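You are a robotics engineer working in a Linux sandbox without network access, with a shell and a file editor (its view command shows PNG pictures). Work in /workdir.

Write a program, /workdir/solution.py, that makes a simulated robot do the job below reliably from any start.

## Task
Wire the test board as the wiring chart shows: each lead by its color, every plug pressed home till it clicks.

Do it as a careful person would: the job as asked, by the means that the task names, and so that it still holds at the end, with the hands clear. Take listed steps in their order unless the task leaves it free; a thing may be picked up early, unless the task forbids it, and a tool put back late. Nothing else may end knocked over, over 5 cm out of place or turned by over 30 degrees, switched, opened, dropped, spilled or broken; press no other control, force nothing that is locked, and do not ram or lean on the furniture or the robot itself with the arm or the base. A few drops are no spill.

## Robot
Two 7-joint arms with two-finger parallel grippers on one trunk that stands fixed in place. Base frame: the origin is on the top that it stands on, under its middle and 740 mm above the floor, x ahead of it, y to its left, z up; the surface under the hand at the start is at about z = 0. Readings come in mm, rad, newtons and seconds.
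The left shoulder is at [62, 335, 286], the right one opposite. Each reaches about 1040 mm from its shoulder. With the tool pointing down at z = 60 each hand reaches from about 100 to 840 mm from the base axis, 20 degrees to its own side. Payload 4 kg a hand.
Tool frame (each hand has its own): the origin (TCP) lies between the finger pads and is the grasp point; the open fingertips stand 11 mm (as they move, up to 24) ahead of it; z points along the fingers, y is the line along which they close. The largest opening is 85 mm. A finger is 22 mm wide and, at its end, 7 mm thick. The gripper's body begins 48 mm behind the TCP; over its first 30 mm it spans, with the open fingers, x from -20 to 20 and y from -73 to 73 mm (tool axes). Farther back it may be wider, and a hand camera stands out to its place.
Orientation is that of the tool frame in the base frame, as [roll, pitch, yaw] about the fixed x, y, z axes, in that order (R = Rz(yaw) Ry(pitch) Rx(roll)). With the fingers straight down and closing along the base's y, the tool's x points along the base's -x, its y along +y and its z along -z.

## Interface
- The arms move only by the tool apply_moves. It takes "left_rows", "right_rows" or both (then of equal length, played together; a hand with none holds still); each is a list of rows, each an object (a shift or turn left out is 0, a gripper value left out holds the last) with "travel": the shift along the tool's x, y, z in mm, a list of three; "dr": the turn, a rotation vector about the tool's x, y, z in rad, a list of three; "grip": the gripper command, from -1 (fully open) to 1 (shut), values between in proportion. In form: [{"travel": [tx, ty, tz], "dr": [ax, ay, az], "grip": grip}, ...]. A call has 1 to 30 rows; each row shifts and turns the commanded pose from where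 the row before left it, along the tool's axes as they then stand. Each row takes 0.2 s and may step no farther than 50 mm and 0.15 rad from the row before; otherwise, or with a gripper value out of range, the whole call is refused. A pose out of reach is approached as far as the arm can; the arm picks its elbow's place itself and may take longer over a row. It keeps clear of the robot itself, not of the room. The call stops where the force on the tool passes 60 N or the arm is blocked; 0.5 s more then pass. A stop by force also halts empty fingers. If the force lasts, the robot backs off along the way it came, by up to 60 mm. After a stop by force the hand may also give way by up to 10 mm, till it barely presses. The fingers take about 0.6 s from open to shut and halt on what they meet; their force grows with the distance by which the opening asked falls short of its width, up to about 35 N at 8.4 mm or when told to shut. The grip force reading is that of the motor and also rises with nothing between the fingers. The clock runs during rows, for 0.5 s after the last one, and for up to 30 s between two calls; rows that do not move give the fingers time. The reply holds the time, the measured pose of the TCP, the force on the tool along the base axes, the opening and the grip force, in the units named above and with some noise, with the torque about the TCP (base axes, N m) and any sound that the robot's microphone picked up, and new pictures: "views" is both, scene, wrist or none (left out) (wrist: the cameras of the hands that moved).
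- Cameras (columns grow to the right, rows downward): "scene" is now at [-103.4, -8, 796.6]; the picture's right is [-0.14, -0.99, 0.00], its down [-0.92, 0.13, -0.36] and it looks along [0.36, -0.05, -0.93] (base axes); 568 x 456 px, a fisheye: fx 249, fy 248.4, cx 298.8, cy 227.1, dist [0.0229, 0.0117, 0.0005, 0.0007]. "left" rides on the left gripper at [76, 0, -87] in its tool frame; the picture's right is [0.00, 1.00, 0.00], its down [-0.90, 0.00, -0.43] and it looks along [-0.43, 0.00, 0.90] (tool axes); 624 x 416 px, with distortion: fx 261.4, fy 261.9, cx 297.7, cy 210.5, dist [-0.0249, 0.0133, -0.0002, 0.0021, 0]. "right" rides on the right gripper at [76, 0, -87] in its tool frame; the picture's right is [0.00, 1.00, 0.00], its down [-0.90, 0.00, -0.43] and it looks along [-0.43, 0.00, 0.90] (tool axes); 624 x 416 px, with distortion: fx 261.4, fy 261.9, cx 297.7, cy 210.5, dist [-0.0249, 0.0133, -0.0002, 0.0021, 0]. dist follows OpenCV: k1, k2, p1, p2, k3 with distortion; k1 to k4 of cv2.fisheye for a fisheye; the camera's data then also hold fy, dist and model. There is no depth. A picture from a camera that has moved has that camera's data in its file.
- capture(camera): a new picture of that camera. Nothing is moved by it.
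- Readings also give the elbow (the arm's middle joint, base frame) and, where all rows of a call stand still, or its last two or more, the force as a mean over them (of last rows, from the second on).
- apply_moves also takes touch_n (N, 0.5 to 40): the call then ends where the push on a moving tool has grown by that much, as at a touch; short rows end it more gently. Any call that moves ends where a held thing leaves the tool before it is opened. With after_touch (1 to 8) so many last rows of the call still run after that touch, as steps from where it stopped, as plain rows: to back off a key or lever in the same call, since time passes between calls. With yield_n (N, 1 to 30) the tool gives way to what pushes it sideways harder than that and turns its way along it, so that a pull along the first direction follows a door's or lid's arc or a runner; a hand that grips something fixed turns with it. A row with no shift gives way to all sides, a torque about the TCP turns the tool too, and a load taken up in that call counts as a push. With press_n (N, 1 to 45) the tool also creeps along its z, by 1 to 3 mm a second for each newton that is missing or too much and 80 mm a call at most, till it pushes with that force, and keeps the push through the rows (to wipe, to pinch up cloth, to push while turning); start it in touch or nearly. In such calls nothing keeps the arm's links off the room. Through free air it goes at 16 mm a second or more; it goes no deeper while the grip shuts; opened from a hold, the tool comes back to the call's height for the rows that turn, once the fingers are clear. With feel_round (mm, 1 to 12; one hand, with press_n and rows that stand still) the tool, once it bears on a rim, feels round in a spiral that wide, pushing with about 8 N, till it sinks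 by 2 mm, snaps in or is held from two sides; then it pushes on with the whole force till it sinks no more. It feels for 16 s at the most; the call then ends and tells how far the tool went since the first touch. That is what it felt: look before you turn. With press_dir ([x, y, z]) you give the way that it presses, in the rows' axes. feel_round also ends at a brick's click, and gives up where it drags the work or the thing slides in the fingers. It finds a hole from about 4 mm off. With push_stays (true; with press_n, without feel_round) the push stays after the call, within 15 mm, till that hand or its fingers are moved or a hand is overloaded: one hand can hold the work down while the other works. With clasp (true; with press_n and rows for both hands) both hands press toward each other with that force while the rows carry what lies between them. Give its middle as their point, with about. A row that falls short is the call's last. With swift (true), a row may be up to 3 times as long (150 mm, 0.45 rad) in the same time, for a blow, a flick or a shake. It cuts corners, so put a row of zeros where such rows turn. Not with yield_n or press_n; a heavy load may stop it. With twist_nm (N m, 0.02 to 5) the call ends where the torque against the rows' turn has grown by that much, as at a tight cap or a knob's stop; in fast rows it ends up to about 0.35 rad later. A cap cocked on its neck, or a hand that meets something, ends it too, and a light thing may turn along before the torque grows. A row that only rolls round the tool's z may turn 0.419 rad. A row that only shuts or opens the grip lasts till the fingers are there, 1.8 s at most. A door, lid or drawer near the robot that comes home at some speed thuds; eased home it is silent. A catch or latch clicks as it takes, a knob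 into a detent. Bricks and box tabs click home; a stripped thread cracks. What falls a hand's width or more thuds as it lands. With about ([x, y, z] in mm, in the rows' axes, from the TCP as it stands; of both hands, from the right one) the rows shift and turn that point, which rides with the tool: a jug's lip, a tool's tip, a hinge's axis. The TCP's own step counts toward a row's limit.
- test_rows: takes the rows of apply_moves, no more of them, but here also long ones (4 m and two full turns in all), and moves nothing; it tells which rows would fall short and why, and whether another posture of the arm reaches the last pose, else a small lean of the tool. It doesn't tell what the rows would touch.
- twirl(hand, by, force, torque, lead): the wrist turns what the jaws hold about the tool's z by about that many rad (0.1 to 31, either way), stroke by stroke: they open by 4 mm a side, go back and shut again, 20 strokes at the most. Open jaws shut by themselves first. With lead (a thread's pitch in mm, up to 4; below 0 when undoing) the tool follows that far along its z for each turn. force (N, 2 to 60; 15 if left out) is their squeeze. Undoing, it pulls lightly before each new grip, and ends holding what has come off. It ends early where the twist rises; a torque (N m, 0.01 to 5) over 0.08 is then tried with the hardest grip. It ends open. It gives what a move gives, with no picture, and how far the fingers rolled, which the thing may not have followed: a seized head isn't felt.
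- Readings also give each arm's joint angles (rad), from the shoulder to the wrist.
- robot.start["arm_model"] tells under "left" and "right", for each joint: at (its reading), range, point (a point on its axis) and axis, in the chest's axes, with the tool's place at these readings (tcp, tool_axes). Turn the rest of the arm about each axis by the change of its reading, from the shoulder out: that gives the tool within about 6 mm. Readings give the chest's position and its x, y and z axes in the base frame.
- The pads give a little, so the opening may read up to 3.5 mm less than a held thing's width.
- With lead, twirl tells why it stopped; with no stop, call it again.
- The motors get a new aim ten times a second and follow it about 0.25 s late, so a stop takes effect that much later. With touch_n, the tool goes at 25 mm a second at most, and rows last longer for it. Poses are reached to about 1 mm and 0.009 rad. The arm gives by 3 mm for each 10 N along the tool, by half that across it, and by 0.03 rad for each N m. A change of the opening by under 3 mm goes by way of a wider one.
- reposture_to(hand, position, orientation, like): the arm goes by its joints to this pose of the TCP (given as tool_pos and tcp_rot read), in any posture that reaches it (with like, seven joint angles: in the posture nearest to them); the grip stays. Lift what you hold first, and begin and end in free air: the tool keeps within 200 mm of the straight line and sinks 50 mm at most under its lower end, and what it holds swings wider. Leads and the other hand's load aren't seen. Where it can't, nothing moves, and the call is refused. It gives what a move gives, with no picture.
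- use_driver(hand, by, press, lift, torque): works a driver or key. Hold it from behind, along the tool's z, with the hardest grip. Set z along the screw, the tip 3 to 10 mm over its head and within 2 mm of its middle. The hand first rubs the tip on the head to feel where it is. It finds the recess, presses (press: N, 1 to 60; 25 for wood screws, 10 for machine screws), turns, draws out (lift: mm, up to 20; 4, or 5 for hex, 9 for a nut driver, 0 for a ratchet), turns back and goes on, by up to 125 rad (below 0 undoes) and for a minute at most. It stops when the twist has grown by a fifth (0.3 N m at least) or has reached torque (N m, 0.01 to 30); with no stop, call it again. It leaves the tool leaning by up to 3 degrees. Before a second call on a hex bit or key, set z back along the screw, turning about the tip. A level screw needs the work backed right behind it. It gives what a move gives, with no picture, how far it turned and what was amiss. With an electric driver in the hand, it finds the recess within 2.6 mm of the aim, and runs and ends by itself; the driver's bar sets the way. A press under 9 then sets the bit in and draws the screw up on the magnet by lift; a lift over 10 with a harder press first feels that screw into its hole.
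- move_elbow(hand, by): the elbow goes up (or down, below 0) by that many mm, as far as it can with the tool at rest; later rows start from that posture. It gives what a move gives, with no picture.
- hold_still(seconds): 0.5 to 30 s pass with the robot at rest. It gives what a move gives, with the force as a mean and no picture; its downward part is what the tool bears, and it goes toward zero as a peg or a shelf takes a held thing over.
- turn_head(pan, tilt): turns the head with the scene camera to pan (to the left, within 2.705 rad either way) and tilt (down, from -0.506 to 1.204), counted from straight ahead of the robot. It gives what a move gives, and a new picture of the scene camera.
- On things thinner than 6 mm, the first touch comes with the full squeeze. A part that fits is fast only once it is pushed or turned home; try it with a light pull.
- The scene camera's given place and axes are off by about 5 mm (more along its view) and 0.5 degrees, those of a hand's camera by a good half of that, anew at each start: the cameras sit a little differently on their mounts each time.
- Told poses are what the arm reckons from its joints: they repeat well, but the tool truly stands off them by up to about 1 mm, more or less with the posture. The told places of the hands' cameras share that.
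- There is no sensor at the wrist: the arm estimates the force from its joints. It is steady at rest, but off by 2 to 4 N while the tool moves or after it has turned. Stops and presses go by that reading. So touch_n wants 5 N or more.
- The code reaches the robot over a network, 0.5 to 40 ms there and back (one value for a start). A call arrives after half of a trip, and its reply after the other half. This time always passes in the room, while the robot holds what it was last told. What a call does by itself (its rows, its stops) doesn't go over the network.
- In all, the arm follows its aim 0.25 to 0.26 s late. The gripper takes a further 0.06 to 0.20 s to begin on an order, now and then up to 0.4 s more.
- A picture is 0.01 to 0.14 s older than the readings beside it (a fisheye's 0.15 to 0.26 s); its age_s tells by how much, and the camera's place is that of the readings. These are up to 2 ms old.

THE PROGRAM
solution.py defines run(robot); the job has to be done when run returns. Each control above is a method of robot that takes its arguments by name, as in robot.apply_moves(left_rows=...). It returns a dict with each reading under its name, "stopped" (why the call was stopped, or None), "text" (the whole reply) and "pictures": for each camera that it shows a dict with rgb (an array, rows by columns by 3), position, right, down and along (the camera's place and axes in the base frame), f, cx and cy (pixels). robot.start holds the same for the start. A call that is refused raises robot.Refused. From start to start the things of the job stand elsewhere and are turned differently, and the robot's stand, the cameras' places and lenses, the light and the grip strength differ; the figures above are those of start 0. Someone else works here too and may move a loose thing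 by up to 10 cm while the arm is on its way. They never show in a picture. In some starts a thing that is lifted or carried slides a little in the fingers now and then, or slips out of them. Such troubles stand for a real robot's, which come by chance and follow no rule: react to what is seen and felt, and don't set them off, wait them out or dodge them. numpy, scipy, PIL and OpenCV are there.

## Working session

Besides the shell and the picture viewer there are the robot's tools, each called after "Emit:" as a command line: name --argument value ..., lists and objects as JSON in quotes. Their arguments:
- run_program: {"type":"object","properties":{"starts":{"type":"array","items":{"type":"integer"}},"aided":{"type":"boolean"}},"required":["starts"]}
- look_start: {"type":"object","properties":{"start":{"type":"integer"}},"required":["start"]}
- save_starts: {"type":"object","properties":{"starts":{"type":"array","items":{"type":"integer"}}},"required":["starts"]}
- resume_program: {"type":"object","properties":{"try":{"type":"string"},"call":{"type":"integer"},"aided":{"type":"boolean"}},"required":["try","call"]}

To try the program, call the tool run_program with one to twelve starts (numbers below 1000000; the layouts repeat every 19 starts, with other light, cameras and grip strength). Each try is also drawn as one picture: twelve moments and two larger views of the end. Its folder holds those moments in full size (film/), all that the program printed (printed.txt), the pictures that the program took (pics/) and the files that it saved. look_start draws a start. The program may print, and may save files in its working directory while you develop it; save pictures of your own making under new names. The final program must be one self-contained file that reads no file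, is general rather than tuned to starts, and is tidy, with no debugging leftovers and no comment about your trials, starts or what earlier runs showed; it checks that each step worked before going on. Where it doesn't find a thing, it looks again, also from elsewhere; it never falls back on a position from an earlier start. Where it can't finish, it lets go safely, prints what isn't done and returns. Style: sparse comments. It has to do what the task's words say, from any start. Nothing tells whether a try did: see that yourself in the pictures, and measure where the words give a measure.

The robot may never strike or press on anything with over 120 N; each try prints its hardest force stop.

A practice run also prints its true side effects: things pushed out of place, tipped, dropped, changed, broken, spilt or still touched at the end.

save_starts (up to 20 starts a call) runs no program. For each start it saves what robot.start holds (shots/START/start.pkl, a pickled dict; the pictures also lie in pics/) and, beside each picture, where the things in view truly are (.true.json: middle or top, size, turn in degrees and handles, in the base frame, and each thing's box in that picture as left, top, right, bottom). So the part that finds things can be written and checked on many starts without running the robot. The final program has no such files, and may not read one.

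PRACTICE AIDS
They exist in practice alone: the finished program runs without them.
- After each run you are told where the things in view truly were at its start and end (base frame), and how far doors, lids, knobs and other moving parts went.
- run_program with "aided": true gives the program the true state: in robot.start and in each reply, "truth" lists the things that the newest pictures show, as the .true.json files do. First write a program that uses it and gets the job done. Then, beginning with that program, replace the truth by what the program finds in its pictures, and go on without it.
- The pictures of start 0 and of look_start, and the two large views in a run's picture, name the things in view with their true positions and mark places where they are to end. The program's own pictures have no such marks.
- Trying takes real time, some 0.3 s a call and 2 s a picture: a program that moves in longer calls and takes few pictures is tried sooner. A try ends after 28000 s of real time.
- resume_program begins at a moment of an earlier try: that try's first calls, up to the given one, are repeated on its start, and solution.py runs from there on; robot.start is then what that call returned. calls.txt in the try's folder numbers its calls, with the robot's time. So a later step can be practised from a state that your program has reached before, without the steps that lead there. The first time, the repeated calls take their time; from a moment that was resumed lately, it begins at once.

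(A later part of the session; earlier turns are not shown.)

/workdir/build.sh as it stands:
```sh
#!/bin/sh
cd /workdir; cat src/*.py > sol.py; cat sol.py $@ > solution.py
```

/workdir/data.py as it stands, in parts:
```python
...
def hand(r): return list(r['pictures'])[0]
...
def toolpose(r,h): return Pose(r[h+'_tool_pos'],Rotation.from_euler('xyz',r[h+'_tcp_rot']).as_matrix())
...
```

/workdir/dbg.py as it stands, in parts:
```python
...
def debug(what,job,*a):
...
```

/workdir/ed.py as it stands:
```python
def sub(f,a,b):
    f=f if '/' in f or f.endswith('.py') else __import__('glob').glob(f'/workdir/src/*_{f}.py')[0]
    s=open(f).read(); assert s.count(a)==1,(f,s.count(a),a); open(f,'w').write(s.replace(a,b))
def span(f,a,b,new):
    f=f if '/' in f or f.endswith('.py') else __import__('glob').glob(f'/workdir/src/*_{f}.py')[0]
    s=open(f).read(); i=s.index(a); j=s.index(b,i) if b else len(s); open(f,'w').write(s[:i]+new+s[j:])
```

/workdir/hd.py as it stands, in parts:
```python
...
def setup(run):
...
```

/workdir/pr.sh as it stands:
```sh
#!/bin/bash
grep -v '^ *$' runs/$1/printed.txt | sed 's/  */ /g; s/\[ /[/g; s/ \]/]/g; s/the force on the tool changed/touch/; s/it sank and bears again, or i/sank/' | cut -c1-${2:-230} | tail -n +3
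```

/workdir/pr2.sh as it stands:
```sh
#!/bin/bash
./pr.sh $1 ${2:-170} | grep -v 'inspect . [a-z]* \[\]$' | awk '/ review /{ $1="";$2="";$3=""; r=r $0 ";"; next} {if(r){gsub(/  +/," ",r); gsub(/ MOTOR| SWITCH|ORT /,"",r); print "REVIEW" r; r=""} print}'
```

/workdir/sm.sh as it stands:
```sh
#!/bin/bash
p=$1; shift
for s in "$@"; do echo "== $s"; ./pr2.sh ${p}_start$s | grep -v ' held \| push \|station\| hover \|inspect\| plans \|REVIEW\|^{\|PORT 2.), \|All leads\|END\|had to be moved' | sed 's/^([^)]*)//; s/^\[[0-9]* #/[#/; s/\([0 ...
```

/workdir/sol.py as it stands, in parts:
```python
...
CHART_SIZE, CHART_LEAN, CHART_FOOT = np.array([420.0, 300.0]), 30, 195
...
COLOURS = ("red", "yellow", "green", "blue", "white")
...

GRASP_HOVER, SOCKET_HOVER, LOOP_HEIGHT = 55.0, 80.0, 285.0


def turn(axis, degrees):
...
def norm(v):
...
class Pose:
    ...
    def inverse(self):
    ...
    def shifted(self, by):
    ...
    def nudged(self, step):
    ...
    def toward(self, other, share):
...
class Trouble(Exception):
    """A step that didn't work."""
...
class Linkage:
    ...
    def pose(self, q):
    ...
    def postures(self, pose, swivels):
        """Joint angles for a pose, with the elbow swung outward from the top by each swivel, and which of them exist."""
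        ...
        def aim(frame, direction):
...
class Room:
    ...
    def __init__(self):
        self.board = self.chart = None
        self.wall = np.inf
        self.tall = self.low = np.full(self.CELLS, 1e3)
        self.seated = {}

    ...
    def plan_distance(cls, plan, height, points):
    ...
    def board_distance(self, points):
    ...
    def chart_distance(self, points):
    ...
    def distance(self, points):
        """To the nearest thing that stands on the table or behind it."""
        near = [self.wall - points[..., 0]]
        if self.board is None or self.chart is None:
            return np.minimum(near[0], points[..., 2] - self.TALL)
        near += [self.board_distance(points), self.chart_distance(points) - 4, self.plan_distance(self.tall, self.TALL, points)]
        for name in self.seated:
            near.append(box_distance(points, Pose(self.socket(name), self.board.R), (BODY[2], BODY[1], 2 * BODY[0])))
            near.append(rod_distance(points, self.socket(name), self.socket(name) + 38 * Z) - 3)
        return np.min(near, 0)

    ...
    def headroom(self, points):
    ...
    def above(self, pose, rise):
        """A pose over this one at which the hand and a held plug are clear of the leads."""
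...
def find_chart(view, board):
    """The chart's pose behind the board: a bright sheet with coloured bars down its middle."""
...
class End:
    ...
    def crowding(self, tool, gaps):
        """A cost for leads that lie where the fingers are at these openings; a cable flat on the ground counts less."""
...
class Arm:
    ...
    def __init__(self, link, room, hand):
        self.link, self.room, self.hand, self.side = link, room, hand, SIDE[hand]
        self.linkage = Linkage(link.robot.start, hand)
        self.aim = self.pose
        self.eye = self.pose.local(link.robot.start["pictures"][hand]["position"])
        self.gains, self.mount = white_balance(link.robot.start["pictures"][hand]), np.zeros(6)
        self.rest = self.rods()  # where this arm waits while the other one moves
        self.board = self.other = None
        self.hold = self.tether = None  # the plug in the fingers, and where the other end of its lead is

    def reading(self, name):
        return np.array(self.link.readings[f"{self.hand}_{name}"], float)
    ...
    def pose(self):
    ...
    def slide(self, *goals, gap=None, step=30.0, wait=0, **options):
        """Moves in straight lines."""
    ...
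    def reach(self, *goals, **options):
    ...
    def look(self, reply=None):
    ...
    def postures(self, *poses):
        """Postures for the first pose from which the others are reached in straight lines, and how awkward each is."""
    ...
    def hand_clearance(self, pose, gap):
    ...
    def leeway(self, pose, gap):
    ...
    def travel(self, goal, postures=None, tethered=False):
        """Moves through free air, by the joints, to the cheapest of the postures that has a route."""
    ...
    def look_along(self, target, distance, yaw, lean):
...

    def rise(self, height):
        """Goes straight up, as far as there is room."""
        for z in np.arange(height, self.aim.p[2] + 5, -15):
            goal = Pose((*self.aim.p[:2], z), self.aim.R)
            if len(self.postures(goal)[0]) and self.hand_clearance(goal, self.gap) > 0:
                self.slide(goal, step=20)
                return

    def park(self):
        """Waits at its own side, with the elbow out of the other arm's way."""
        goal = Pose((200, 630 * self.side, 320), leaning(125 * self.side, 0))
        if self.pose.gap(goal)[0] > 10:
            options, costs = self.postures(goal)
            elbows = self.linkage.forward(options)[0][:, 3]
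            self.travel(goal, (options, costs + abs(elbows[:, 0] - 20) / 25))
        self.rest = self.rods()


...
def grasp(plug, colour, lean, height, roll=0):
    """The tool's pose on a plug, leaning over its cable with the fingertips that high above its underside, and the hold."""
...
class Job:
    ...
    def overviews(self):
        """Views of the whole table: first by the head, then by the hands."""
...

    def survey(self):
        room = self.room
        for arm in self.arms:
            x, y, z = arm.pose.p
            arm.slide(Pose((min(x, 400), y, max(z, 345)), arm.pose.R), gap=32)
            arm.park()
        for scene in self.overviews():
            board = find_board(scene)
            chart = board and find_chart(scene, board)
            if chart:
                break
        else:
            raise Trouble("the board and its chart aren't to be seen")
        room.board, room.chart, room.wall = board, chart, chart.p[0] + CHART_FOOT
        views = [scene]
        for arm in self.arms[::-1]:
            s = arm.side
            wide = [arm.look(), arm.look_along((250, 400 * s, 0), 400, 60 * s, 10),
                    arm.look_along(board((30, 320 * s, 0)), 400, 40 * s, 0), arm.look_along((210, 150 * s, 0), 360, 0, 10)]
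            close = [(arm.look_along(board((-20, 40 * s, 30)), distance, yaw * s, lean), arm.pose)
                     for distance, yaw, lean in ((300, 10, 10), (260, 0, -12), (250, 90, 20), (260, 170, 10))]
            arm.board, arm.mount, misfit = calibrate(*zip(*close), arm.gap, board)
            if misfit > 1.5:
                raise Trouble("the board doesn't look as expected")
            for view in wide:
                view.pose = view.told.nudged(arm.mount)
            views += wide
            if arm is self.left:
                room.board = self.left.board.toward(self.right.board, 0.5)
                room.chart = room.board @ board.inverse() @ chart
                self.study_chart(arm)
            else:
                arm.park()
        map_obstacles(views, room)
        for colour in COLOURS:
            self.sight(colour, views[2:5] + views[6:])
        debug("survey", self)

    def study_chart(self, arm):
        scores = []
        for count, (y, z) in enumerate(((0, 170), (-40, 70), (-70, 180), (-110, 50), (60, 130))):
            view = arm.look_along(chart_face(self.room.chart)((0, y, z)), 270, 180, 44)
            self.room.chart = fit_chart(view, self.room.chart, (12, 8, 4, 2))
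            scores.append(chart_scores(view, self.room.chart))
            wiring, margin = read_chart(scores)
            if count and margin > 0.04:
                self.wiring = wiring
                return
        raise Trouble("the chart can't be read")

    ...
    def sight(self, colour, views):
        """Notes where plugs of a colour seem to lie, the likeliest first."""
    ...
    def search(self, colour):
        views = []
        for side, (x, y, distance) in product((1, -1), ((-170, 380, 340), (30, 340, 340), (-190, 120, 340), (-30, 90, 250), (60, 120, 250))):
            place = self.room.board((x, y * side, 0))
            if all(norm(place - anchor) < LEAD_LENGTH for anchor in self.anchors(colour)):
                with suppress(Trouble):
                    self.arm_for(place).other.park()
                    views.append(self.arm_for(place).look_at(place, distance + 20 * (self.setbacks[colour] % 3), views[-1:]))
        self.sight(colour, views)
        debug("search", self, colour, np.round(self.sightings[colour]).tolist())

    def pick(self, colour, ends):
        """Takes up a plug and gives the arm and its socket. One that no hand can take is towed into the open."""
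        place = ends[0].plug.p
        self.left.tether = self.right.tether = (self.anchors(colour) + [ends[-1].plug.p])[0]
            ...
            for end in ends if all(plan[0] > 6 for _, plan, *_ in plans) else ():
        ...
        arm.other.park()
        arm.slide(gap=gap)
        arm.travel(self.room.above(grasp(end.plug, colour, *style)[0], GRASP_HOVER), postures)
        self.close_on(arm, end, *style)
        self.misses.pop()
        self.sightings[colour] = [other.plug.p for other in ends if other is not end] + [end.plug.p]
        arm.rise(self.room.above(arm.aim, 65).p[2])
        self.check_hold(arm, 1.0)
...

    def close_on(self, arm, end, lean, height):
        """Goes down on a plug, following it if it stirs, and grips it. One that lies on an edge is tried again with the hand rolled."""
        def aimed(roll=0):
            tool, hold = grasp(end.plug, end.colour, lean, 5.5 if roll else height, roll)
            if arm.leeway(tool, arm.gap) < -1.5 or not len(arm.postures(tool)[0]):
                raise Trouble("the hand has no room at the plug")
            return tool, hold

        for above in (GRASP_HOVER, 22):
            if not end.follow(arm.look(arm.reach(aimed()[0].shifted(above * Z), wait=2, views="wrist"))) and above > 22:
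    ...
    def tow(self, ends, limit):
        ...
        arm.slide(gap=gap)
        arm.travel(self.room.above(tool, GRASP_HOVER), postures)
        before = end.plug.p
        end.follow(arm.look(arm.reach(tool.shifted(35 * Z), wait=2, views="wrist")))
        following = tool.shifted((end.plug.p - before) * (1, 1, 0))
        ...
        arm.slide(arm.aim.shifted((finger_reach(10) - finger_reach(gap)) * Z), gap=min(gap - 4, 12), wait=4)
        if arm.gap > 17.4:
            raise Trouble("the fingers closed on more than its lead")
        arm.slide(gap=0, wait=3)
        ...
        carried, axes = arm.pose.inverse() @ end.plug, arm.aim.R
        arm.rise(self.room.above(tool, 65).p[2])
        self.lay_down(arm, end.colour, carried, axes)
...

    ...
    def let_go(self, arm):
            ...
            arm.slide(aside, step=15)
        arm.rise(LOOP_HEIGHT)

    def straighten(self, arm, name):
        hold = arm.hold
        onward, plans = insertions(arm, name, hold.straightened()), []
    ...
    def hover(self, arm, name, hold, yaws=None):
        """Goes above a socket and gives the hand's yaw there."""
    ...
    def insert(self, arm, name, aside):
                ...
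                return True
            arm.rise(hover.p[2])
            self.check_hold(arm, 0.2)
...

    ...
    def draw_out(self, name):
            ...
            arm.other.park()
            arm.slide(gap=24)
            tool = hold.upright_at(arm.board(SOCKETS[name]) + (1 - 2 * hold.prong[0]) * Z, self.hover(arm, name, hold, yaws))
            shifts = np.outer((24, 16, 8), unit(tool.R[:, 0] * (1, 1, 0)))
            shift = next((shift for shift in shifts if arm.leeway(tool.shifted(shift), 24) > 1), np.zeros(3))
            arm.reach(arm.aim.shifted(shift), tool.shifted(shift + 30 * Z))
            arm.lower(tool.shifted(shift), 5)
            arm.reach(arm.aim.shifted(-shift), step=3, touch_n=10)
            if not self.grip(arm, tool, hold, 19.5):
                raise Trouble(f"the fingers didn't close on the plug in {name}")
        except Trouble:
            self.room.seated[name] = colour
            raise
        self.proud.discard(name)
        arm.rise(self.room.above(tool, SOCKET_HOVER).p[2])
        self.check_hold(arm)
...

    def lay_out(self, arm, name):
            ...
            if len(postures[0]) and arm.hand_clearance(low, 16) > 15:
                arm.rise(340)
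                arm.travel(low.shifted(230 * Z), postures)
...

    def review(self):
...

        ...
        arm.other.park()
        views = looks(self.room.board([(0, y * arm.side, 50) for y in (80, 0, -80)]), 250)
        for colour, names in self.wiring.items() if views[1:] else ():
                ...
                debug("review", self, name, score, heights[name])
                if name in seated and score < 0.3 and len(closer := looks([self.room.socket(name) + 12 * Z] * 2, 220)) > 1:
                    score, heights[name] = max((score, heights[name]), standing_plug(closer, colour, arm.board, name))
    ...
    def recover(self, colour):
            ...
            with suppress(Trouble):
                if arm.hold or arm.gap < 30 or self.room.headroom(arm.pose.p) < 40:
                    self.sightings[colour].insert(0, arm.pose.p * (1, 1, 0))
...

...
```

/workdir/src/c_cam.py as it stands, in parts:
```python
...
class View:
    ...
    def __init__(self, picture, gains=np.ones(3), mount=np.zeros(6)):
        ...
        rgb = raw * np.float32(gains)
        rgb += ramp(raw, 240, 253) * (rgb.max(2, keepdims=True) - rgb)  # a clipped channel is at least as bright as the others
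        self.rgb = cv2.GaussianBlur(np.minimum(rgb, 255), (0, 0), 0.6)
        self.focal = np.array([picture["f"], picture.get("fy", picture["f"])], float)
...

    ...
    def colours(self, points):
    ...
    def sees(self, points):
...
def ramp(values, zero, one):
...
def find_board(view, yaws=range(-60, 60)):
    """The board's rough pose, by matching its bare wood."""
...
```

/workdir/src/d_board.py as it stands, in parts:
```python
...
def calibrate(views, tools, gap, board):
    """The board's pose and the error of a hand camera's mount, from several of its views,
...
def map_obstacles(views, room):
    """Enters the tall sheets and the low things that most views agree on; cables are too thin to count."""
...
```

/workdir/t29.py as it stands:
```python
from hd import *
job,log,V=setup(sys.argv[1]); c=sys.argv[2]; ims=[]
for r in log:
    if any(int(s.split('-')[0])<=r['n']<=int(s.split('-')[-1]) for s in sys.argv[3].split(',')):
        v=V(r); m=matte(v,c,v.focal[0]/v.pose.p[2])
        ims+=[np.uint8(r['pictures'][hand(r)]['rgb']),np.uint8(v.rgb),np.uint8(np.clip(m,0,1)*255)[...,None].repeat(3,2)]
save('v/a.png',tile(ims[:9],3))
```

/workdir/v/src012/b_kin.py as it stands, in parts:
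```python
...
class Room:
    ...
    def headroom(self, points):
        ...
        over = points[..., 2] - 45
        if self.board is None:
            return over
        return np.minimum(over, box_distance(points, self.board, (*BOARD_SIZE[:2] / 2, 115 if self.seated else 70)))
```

View /workdir/v/a.png

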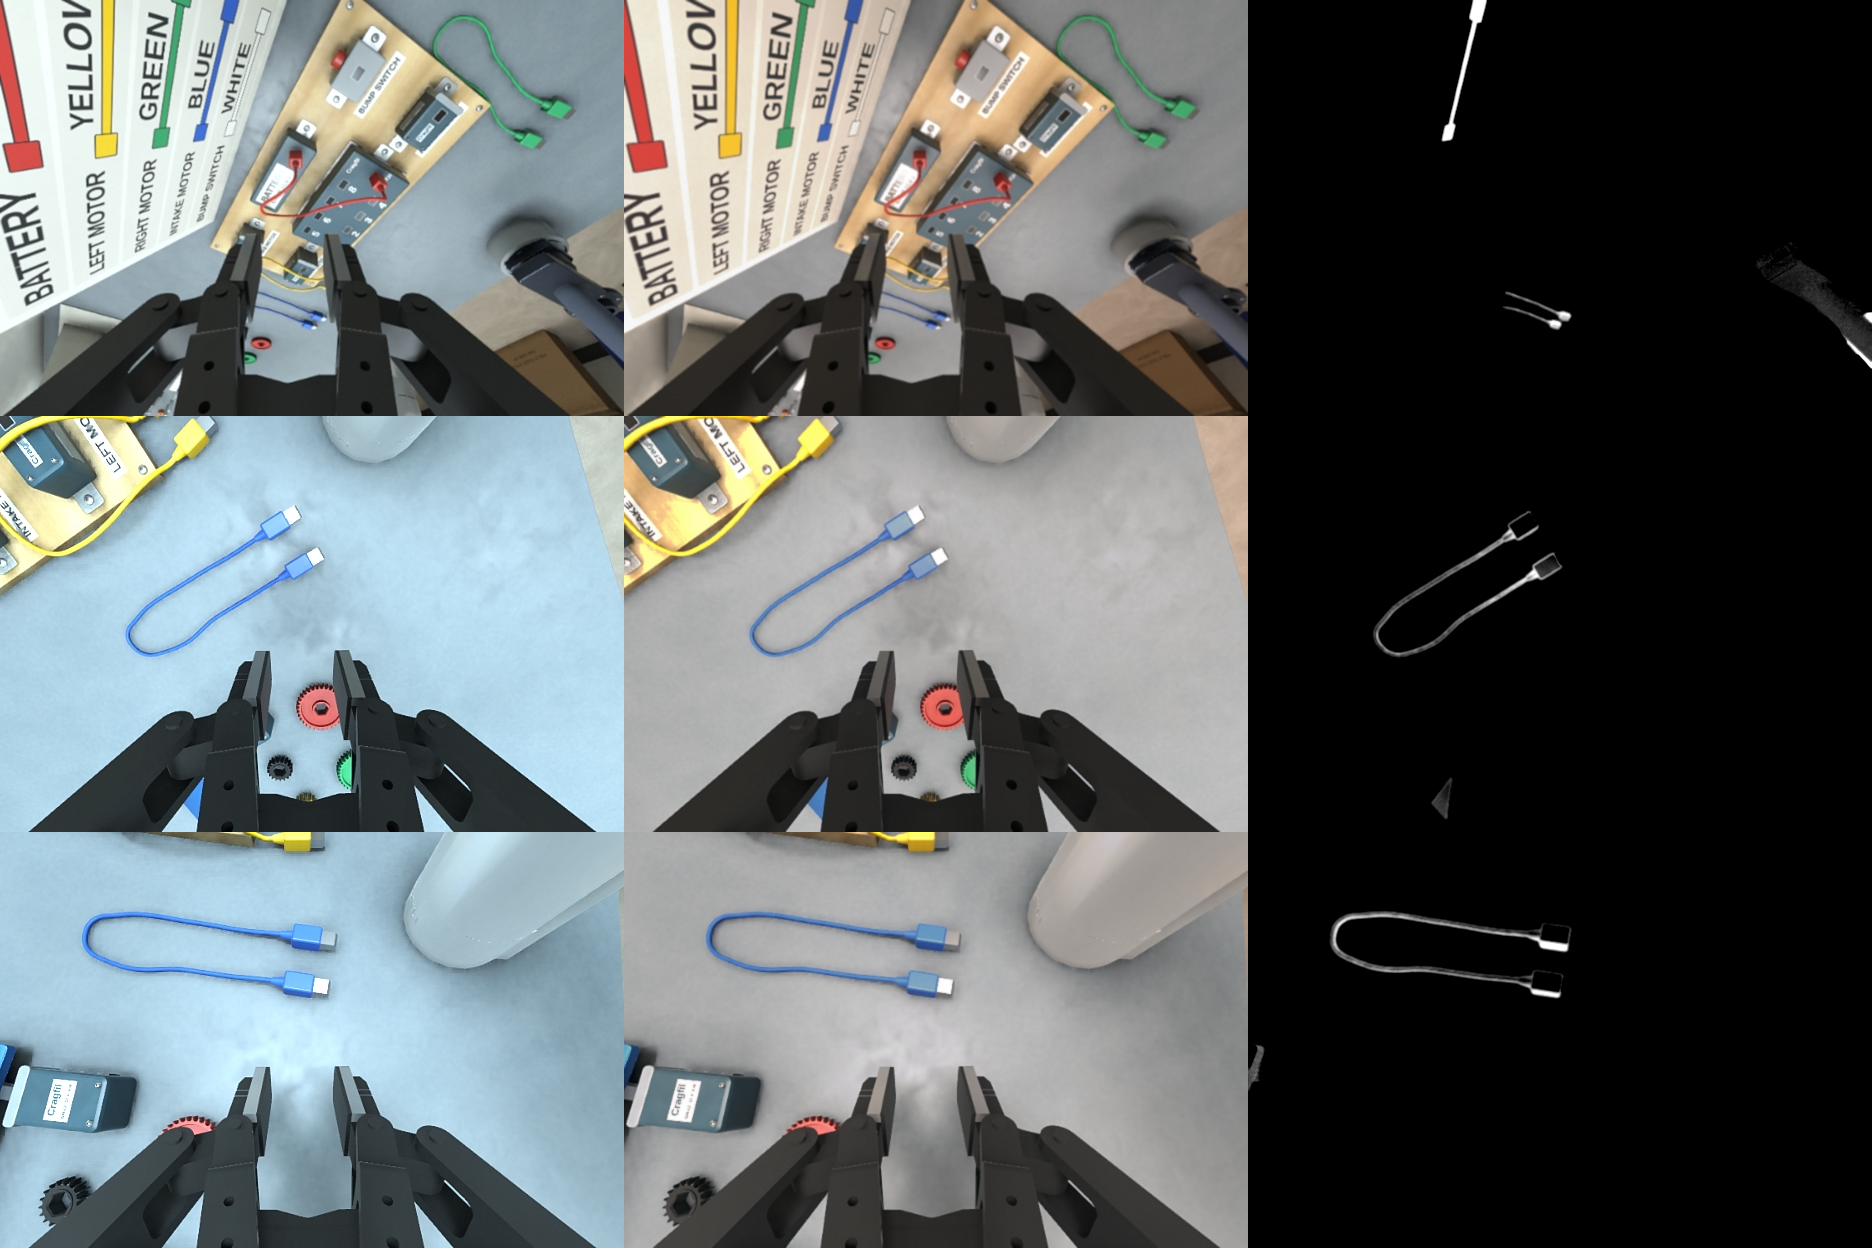

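```bash
cd /workdir && cat > t30.py <<'E'
from hd import *
import glob
job,log,V=setup('028_start94')
P=np.concatenate([cv2.blur(np.float32(r['pictures']['left']['rgb']),(5,5))[::3,::3].reshape(-1,3) for r in log if hand(r)=='left' and r['n']<300])
P=P[(P[:,2]>=P[:,0]-2)&(P[:,2]<1.6*P[:,0]+3)]
print([tuple(np.median(P[abs(P[:,0]-x)<3],0).round().astype(int).tolist()) for x in range(30,256,15)])
# plug top colours by brightness
for c in ('blue','green','red','yellow'):
  C=[]
  for d in sorted(glob.glob('runs/028_*')+glob.glob('runs/017_*')):
    if c=='blue':
        job,log,V=setup(d[5:]); cache=globals().setdefault('cache',{}); cache[d]=[]
        for r in log:
            if r['tag'] in('inspect','hover'):
                v=V(r,0)
                for t in r.get('truth',[]):
                    if 'plug' in t['name'] and t['centre'][2]<9 and v.sees(np.array(t['centre'])) and norm(v.pose.p-t['centre'])<300 and d[-2:]!='42': cache[d].append((t['name'].split()[0],v.colours(np.array(t['centre'])+7*Z),getattr(job,hand(r)).gains))
    C+=[np.r_[x,g*100] for k,x,g in cache[d] if k==c]
  C=np.array(C); C=C[np.argsort(C[:,:3].sum(1))]; print(c,len(C),[np.median(C[int(a*len(C)):int(b*len(C))],0).round().astype(int).tolist() for a,b in((0,.03),(.1,.2),(.45,.55),(.8,.9),(.93,.97),(.98,1))])
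E
python3 t30.py
```

```text
[(30, 36, 37), (45, 53, 55), (59, 70, 73), (75, 89, 95), (90, 109, 118), (105, 127, 138), (120, 145, 158), (135, 163, 178), (150, 180, 197), (165, 198, 216), (180, 215, 234), (195, 228, 245), (210, 234, 236), (225, 249, 250), (240, 255, 255), (255, 255, 255)]
blue 437 [[58, 89, 157, 100, 99, 100], [86, 114, 181, 100, 95, 98], [111, 143, 222, 100, 96, 95], [121, 182, 255, 100, 83, 76], [140, 197, 255, 100, 83, 76], [155, 215, 255, 100, 83, 76]]
green 632 [[42, 91, 57, 100, 98, 100], [65, 136, 87, 103, 99, 100], [87, 172, 117, 100, 97, 95], [116, 192, 143, 100, 97, 98], [141, 211, 163, 100, 96, 96], [150, 225, 178, 100, 94, 91]]
red 327 [[118, 40, 37, 100, 98, 95], [174, 61, 52, 100, 98, 100], [211, 83, 74, 100, 97, 99], [231, 114, 106, 100, 97, 98], [243, 129, 123, 100, 94, 93], [255, 149, 145, 100, 94, 91]]
yellow 475 [[60, 64, 30, 100, 99, 99], [220, 179, 55, 100, 96, 97], [247, 212, 84, 100, 98, 98], [255, 251, 115, 100, 96, 95], [255, 254, 139, 100, 96, 95], [255, 255, 152, 100, 83, 76]]
```

```bash
cd /workdir && python3 - <<'E'
from ed import *
sub('cam','''        rgb += ramp(raw, 240, 253) * (rgb.max(2, keepdims=True) - rgb)  # a clipped channel is at least as bright as the others
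''','''        unclipped = 3 * rgb.max(2, keepdims=True) - 2 * rgb.mean(2, keepdims=True)  # a guess for overexposed channels
        rgb += ramp(raw, 243, 253) * (unclipped - rgb)
''')
E
./build.sh dbg.py; python3 t29.py 028_start94 blue 140-146; mv v/a.png v/b.png; python3 lg.py a 0.6 5 028_start94:621-634,652-662; grep -E '^ *(62[4-9]|65[4-9]|69[5-7]|133[7-9])\b' runs/028_start94/calls.txt | cut -c1-250; python3 - <<'E'
from hd import *
job,log,V=setup('028_start94')
for r in log:
    if 615<r['n']<640 or 650<r['n']<665: h=hand(r); T=toolpose(r,h); print(r['n'],h,T.p,T.R[:,2],T.R[:,0])
E
```

```text
[(623, ''), (626, ''), (629, 'review'), (632, ''), (634, ''), (654, ''), (657, '')]
624 1170.7 s reposture_to
625 1172.6 s reposture_to
626 1173.3 s apply_moves
627 1176.0 s reposture_to
628 1177.3 s reposture_to
629 1178.0 s apply_moves
654 1233.6 s apply_moves
655 1236.6 s reposture_to
656 1239.4 s reposture_to
657 1240.1 s apply_moves
658 1244.3 s reposture_to
659 1246.9 s reposture_to
695 1315.5 s apply_moves
696 1316.8 s apply_moves
697 1318.5 s apply_moves
1337 2693.0 s apply_moves
1338 2694.3 s apply_moves
1339 2696.0 s apply_moves
617 left [270.5 486.6 122.8] [-0.5 -0.4 -0.8] [-0.6 -0.5  0.6]
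620 left [137.3 496.6  86. ] [ 0.3 -0.5 -0.8] [ 0.4 -0.7  0.6]
623 left [340.1 269.6 165. ] [ 0.1 -0.6 -0.8] [ 0.1 -0.8  0.6]
626 left [386.8 128.6 200.6] [-0.1 -0.2 -1. ] [-0.5 -0.8  0.2]
629 left [349.3  -3.  209.4] [ 0.2  0.1 -1. ] [-0.9 -0.3 -0.2]
632 left [244.2 479.5 259.8] [-0.2 -0.1 -1. ] [ 0.9  0.3 -0.2]
634 left [433.2 384.  259.9] [-0.2  0.1 -1. ] [ 0.7 -0.6 -0.2]
637 left [179.2 144.7 259.7] [-0.   0.2 -1. ] [ 0.2 -1.  -0.2]
639 left [344.5 157.9 177.8] [-0.2  0.1 -1. ] [ 0.7 -0.6 -0.2]
651 right [128.4 -76.3 259.5] [ 0.2  0.1 -1. ] [-0.8 -0.6 -0.2]
654 right [371.5 -45.8 170.3] [-0.2  0.1 -1. ] [-0.8  0.6  0.2]
657 right [429.2 -22.6 177.6] [-0.1 -0.2 -1. ] [ 0.5  0.8 -0.2]
663 left [165.8 481.4 122.3] [ 0.1 -0.6 -0.8] [ 0.1 -0.8  0.6]
```

View /workdir/v/a.png

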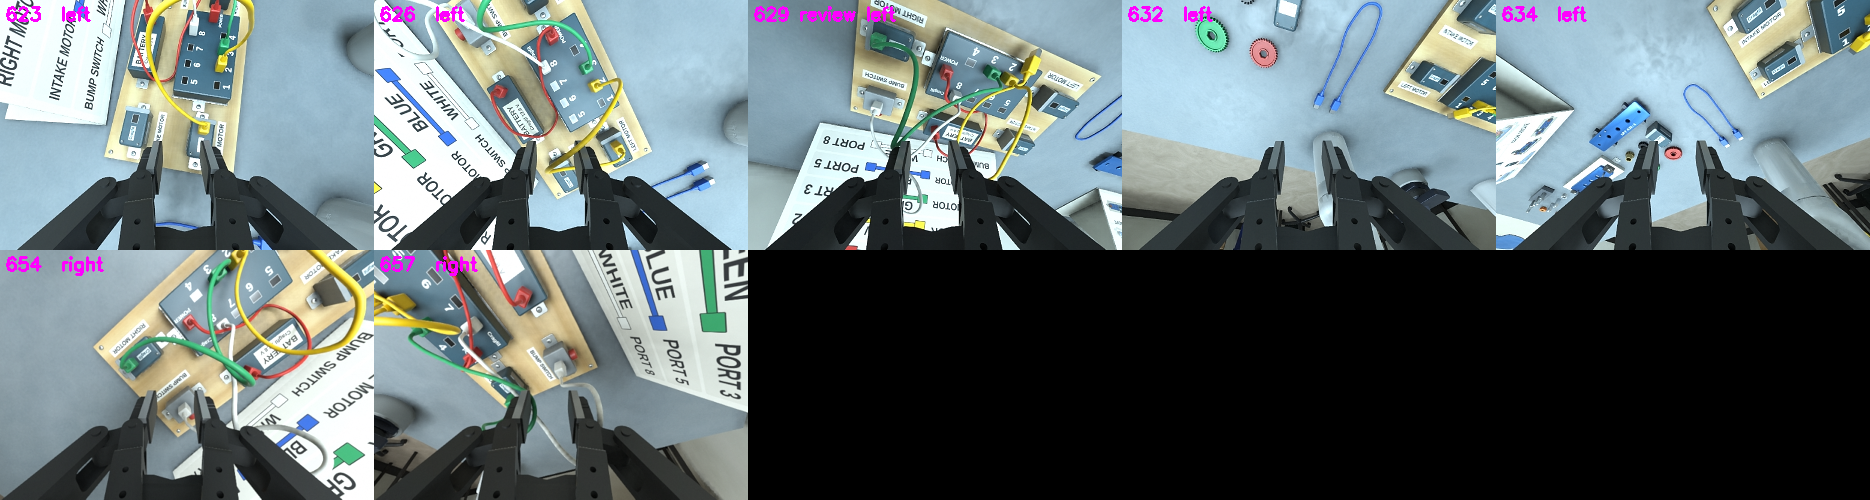

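```bash
cd /workdir && sed -n 494,514p runs/028_start91/calls.txt | tr '\n' ';'; cat e5.py; python3 lg.py a 0.6 5 028_start91:470-530; ls runs/028_start91/film; ./pr2.sh 028_start91 | grep -o '114 N.*'; grep -a '114 N' runs/028_start91/printed.txt | cut -c150-500
```

```text
494 920.8 s apply_moves;495 922.4 s apply_moves;496 924.7 s apply_moves;497 927.4 s reposture_to;498 930.1 s reposture_to;499 932.8 s reposture_to;500 933.7 s apply_moves;501 937.2 s reposture_to;502 940.7 s reposture_to;503 944.2 s reposture_to;504 945.6 s apply_moves;505 947.3 s apply_moves;506 949.6 s apply_moves;507 951.3 s apply_moves;508 957.2 s apply_moves;509 958.3 s apply_moves;510 959.6 s apply_moves;511 960.5 s apply_moves;512 961.4 s apply_moves;513 963.0 s apply_moves;514 964.3 s apply_moves;import numpy as np
def run(robot):
    for h in ('left','right'): print({k:v for k,v in robot.start.items() if k.startswith(h) and 'joint' not in k and 'elbow' not in k})
    h=min(('left','right'),key=lambda h:robot.start[h+'_tool_pos'][2])
    robot.capture(camera=h)
    r=robot.apply_moves(**{h+'_rows':[{'grip':1},{},{}]},views='wrist'); print(r[h+'_finger_gap'],r[h+'_wrist_force'])
[(470, 'hover'), (471, 'hover'), (473, 'hover'), (482, 'inspect'), (485, 'inspect'), (488, ''), (516, ''), (518, ''), (520, 'review'), (522, ''), (524, 'review'), (526, 'inspect'), (528, 'inspect')]
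00_0s.png
01_48s.png
02_90s.png
03_178s.png
04_250s.png
05_393s.png
06_542s.png
07_788s.png
08_921s.png
09_1133s.png
10_1324s.png
11_1530s.png
114 N (the readings are from after the stop); the commanded pose is now
commanded pose is now the measured one pop, pop []
```

View /workdir/v/a.png

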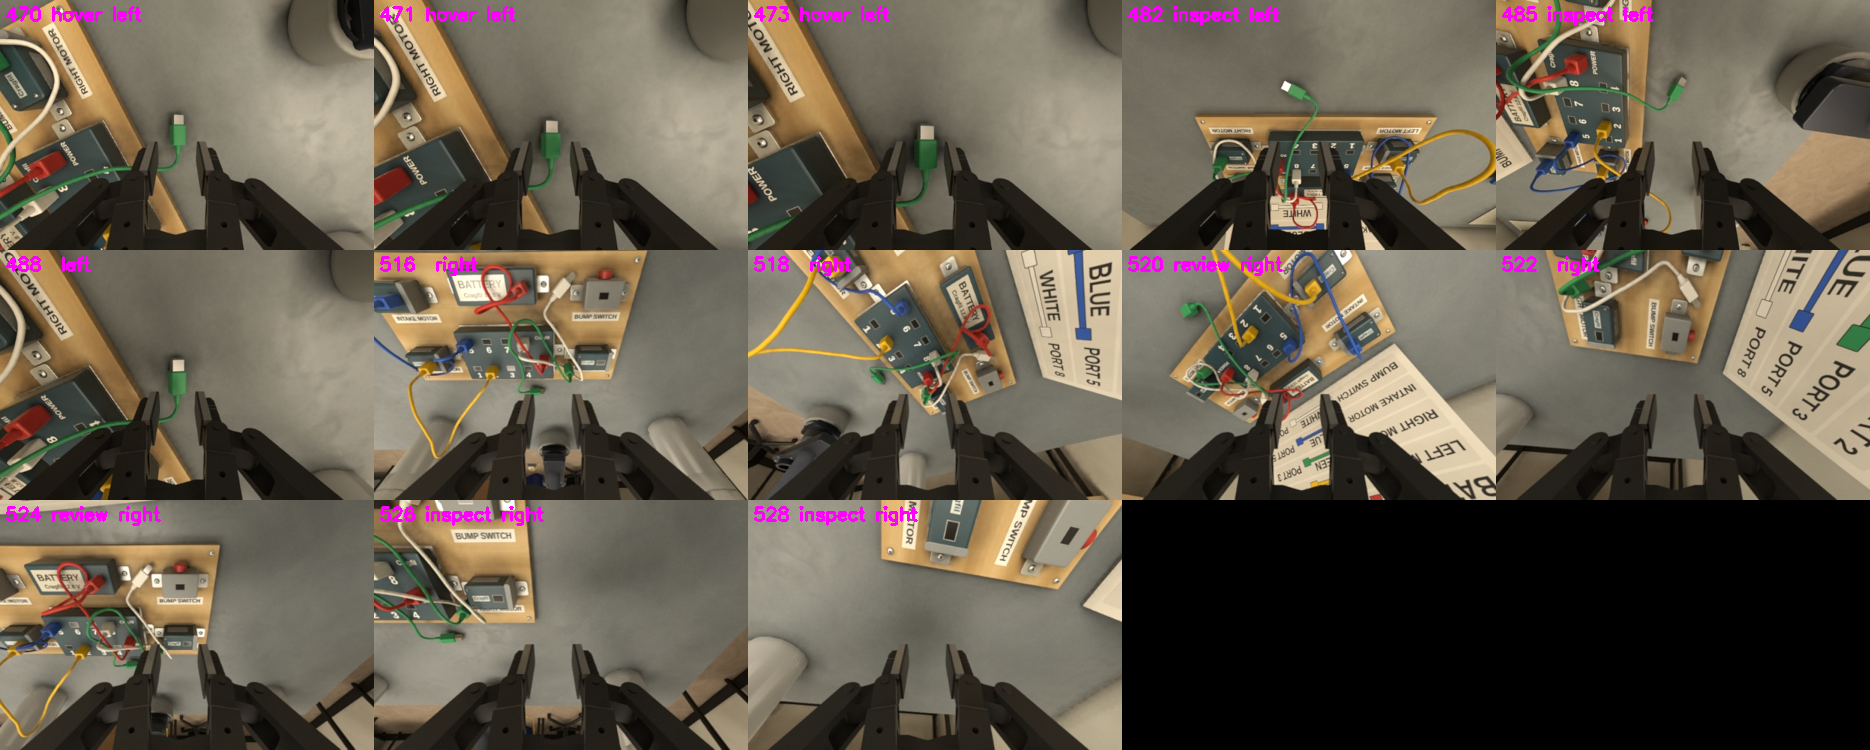

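```bash
cd /workdir && python3 - <<'E'
from ed import *
span('job','    def survey(self)','    def study_chart','''    def survey(self):
        room = self.room
        for arm in self.arms:
            x, y, z = arm.pose.p
            arm.slide(Pose((min(x, 400), y, max(z, 345)), arm.pose.R), gap=32)
            arm.park()
        for scene in self.overviews():
            board = find_board(scene)
            chart = board and find_chart(scene, board)
            if chart:
                break
        else:
            raise Trouble("the board and its chart aren't to be seen")
        room.board, room.chart, views = board, chart, [scene]
        for arm in self.arms[::-1]:
            s = arm.side
            arm.other.park()
            wide = [arm.look(), arm.look_along((250, 400 * s, 0), 400, 60 * s, 10),
                    arm.look_along(room.board((30, 320 * s, 0)), 400, 40 * s, 0), arm.look_along((210, 150 * s, 0), 360, 0, 10)]
            self.study_board(arm)
            room.board = arm.board.toward(self.right.board, 0.5)
            room.chart, scene.pose = (room.board @ board.inverse() @ pose for pose in (chart, scene.told))
            for view in wide:
                view.pose = view.told.nudged(arm.mount)
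            views += wide
        self.study_chart(self.left)
        map_obstacles(views, room)
        for colour in COLOURS:
            self.sight(colour, views[2:5] + views[6:])
        debug("survey", self)

    def study_board(self, arm):
        for farther in (0, 30, 60):
            shots = [(arm.look_along(self.room.board((-20, 40 * arm.side, 30)), distance + farther, yaw * arm.side, lean), arm.pose)
                     for distance, yaw, lean in ((300, 10, 10), (260, 0, -12), (250, 90, 20), (260, 170, 10))]
            arm.board, arm.mount, fitting = calibrate(*zip(*shots), arm.gap, self.room.board)
            if fitting > 40:
                arm.slide(gap=SHUT, wait=1)
                return
        raise Trouble("the board doesn't look as expected")

''')
sub('kin','''        self.wall = np.inf
''','')
sub('kin','''        near = [self.wall - points[..., 0]]
        if self.board is None or self.chart is None:
            return np.minimum(near[0], points[..., 2] - self.TALL)
        near += [self.board_distance(points), self.chart_distance(points) - 4, self.plan_distance(self.tall, self.TALL, points)]
''','''        if self.board is None:
            return points[..., 2] - self.TALL
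        wall = self.chart.p[0] + CHART_FOOT - points[..., 0]
        near = [wall, self.board_distance(points), self.chart_distance(points) - 4, self.plan_distance(self.tall, self.TALL, points)]
''')
sub('head','''GRASP_HOVER, SOCKET_HOVER, LOOP_HEIGHT = 55.0, 80.0, 285.0
''','''GRASP_HOVER, SOCKET_HOVER, LOOP_HEIGHT = 55.0, 80.0, 285.0
SHUT = 1.5  # the opening of an idle hand, so that no cable gets between its fingers
''')
sub('arm','''        self.hold = self.tether = None  # the plug in the fingers, and where the other end of its lead is
''','''        self.hold = self.tether = None  # the plug in the fingers, and where the other end of its lead is
        self.busy = False  # from opening the fingers for a lead until they have let go of it
''')
span('arm','    def rise(self','    def park','''    def rise(self, height, step=14, **options):
        """Goes straight up, as far as there is room; tells why it stopped early."""
        for z in np.arange(height, self.aim.p[2] + 5, -15):
            goal = Pose((*self.aim.p[:2], z), self.aim.R)
            if len(self.postures(goal)[0]) and self.hand_clearance(goal, self.gap) > 0:
                return self.slide(goal, step=step, **options)["stopped"]
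        return None

    def lift(self, height, pull=14):
        """Slowly raises what the fingers hold, and puts it back if that takes more than a light pull."""
        start = self.aim
        if self.rise(height, step=5, touch_n=pull):
            self.hold = None
            self.slide(start, step=5, touch_n=pull)
            raise Trouble("it is caught on something")

    def open(self, gap):
        self.busy = True
        self.slide(gap=gap, wait=1)

''')
sub('job','''        arm.slide(gap=gap)
        arm.travel(self.room.above(grasp(end.plug, colour, *style)[0], GRASP_HOVER), postures)
''','''        arm.travel(self.room.above(grasp(end.plug, colour, *style)[0], GRASP_HOVER), postures)
        arm.open(gap)
''')
sub('job','''        arm.rise(self.room.above(arm.aim, 65).p[2])''','''        arm.lift(self.room.above(arm.aim, 65).p[2])''')
sub('job','''        arm.slide(gap=gap)
        arm.travel(self.room.above(tool, GRASP_HOVER), postures)
''','''        arm.travel(self.room.above(tool, GRASP_HOVER), postures)
        arm.open(gap)
''')
sub('job','''        if arm.gap > 17.4:
            raise Trouble("the fingers closed on more''','''        if arm.gap > (17.4 if end.crowding(tool, (gap, 18)) > 0.5 else 22):
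            raise Trouble("the fingers closed on more''')
sub('job','''        arm.rise(self.room.above(tool, 65).p[2])''','''        arm.lift(self.room.above(tool, 65).p[2])''')
sub('job','''        def aimed(roll=0):
            tool, hold = grasp(end.plug, end.colour, lean, 5.5 if roll else height, roll)
            if arm.leeway(tool, arm.gap) < -1.5 or not len(arm.postures(tool)[0]):
                raise Trouble("the hand has no room at the plug")
            return tool, hold
''','''        def aimed(roll=0):
            for share, steeper in product((1, 0.6), (0, 8, -8)):
                tool, hold = grasp(end.plug, end.colour, lean - steeper, 5.5 if roll else height, share * roll)
                if arm.leeway(tool, min(arm.gap, 27) if roll else arm.gap) > -1.5 and len(arm.postures(tool)[0]):
                    return tool, hold
            raise Trouble("the hand has no room at the plug")
''')
sub('job','''min(arm.gap, 27) if roll else arm.gap''','''arm.gap''')
sub('job','''        arm.rise(LOOP_HEIGHT)
''','''        arm.rise(LOOP_HEIGHT)
        arm.slide(gap=SHUT if arm.pose.p[2] > 200 else None, wait=1)
        arm.busy = False
''')
sub('job','''            arm.slide(gap=24)
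            tool = hold''','''            tool = hold''')
sub('job','''            arm.reach(arm.aim.shifted(shift), tool''','''            arm.open(24)
            arm.reach(arm.aim.shifted(shift), tool''')
sub('job','hold, 19.5)','hold, 18.2)')
sub('job','''                raise Trouble(f"the fingers didn't close on the plug in {name}")
''','''                raise Trouble(f"the fingers didn't close on the plug in {name}")
            arm.lift(tool.p[2] + 15, 38)
''')
sub('job','''        arm.rise(self.room.above(tool, SOCKET_HOVER).p[2])''','''        arm.lift(self.room.above(tool, SOCKET_HOVER).p[2])''')
sub('job','''                arm.rise(340)''','''                arm.lift(340)''')
sub('job','''            arm.rise(hover.p[2])''','''            arm.rise(hover.p[2], step=8)''')
sub('job','''if arm.hold or arm.gap < 30 or self.room.headroom(arm.pose.p) < 40:''','''if arm.busy:''')
sub('job','for y in (80, 0, -80)]), 250)','for y in (80, 0, -80)]), 305)')
sub('job','+ 12 * Z] * 2, 220)','+ 12 * Z] * 2, 260)')
sub('job','(-30, 90, 250), (60, 120, 250)','(-30, 90, 310), (60, 120, 310)')
E
./build.sh dbg.py; N=25 ./sm.sh 028 27 117 39 41 63 47 69
```

```text
== 27
PO BA IN PO5 BU [#275] regrip [(22.0), (-22.0)] 21.2
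[#280] regrip [(-22.0)] 0.0
The white lead: the fingers didn't close on the plug's sides.
The white lead: the plug didn't click into PORT 8.
[#366] laid [180 -20 9.9] -0 16.0
PO8 LE PO2 [#512] narrowed [0 0 5.4]
The green lead: the fingers met something above the plug.
[#531] narrowed [-0 0 5.1]
The green lead: the fingers met something above the plug.
[#540] tow right 1 [261 -175 26.6] 36 [-0 0 -0.9] [-35 -0 0.5] pinched 2 [#552] laid [180 -140 7.4] -31 2.8
RI PO3 

== 117
[#60] over red {'green'}
[#70] over blue {'yellow'}
BU PO8 LE PO2 IN PO5 RI [#369] tow right 1 [231 -151 37.5] 30 [0 0 -1.] [-0 0 9.3] pinched 16 [#382] laid [180 -99 8.8] -38 16.0
PO3 PO BA 

== 39
PO BA IN PO5 BU PO8 [#324] over yellow {'blue'}
[#333] narrowed [-0 -0 6.9]
The yellow lead: the fingers met something above the plug.
LE PO2 RI PO3 

== 41
[#56] over red {'green'}
[#65] over blue {'yellow'}
BU PO8 LE PO2 IN PO5 RI [#372] regrip [(22.0), (-22.0)] 21.2
The green lead: the hand has no room at the plug.
[#382] tow left 2 [235 -172 36.8] 30 [0 0 -1.] [-1 1 2.8] The green lead: the fingers closed on more than its lead.
[#408] tow right 2 [226 -168 32.1] 30 [0 -0 -0.8] [-4 0 1.9] The green lead: the fingers closed on more than its lead.
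!! [829 #420] apply_moves None None ['right hand out of reach, approached as far as the arm can: row 8 (row 8: joint 6, 7 at its end (1 is at the shoulder); short by 11.0
!! [857 #430] apply_moves None pop []
The green lead: the plug slipped out of the fingers.
[#445] tow right 4 [285 -231 40.1] 13 [-0 0 -0.9] [-59 -28 9.2] pinched 2 [#458] laid [180 -139 10.7] -49 2.9
PO BA RI [#618] search green [[312, -239, 9], [310, -211, 18]]
[#618] tow right 2 [329 -221 63.8] 30 [-0 0 -0.8] [-13 -0 11.4] pinched 0 The green lead: the fingers missed its cable.
[#637] tow right 3 [299 -151 84.5] 36 [0 0 -1.] [-68 32 -12.6] pinched 0 The green lead: the fingers missed its cable.
PO3 

== 63
PO BA PO5 [#201] tow right 4 [95 84 39.6] 30 [0 -0 -0.8] [-3 0 17.5] pinched 16 [#225] laid [139 179 7.7] 17 16.0
IN BU PO8 LE [#405] over yellow {'blue'}
[#405] tow left 2 [224 147 37.4] 23 [-0 0 -0.9] [4 1 8.7] pinched 14 [#419] laid [159 200 9.3] -40 14.0
PO2 RI PO3 

== 47
PO [#103] tow right 2 [167 -246 39.8] 36 [-0 -0 -0.8] [-56 2 12.5] pinched 2 [#116] laid [200 -359 -3.7] 40 2.7
BA PO5 [#212] tow left 2 [211 148 38.6] 36 [-0 0 -0.9] [-47 0 7.8] pinched 1 [#224] laid [219 219 4.] -21 1.7
IN BU PO8 LE PO2 RI [#488] tow right 1 [267 -299 34.4] 30 [-0 0 -0.9] [-6 -0 7.5] pinched 13 [#501] laid [419 -339 7.7] 163 13.9
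The green lead: the hand has no room at the plug.
PO3 

== 69
PO BA IN PO5 The white lead: the plug didn't click into BUMP SWITCH.
[#298] laid [440 -181 27.2] 150 15.9
The white lead: the plug didn't click into BUMP SWITCH.
[#387] laid [481 -239 26.3] 150 15.9
BU [#453] regrip [(22.0), (-22.0)] 20.8
PO8 LE PO2 RI PO3 
```

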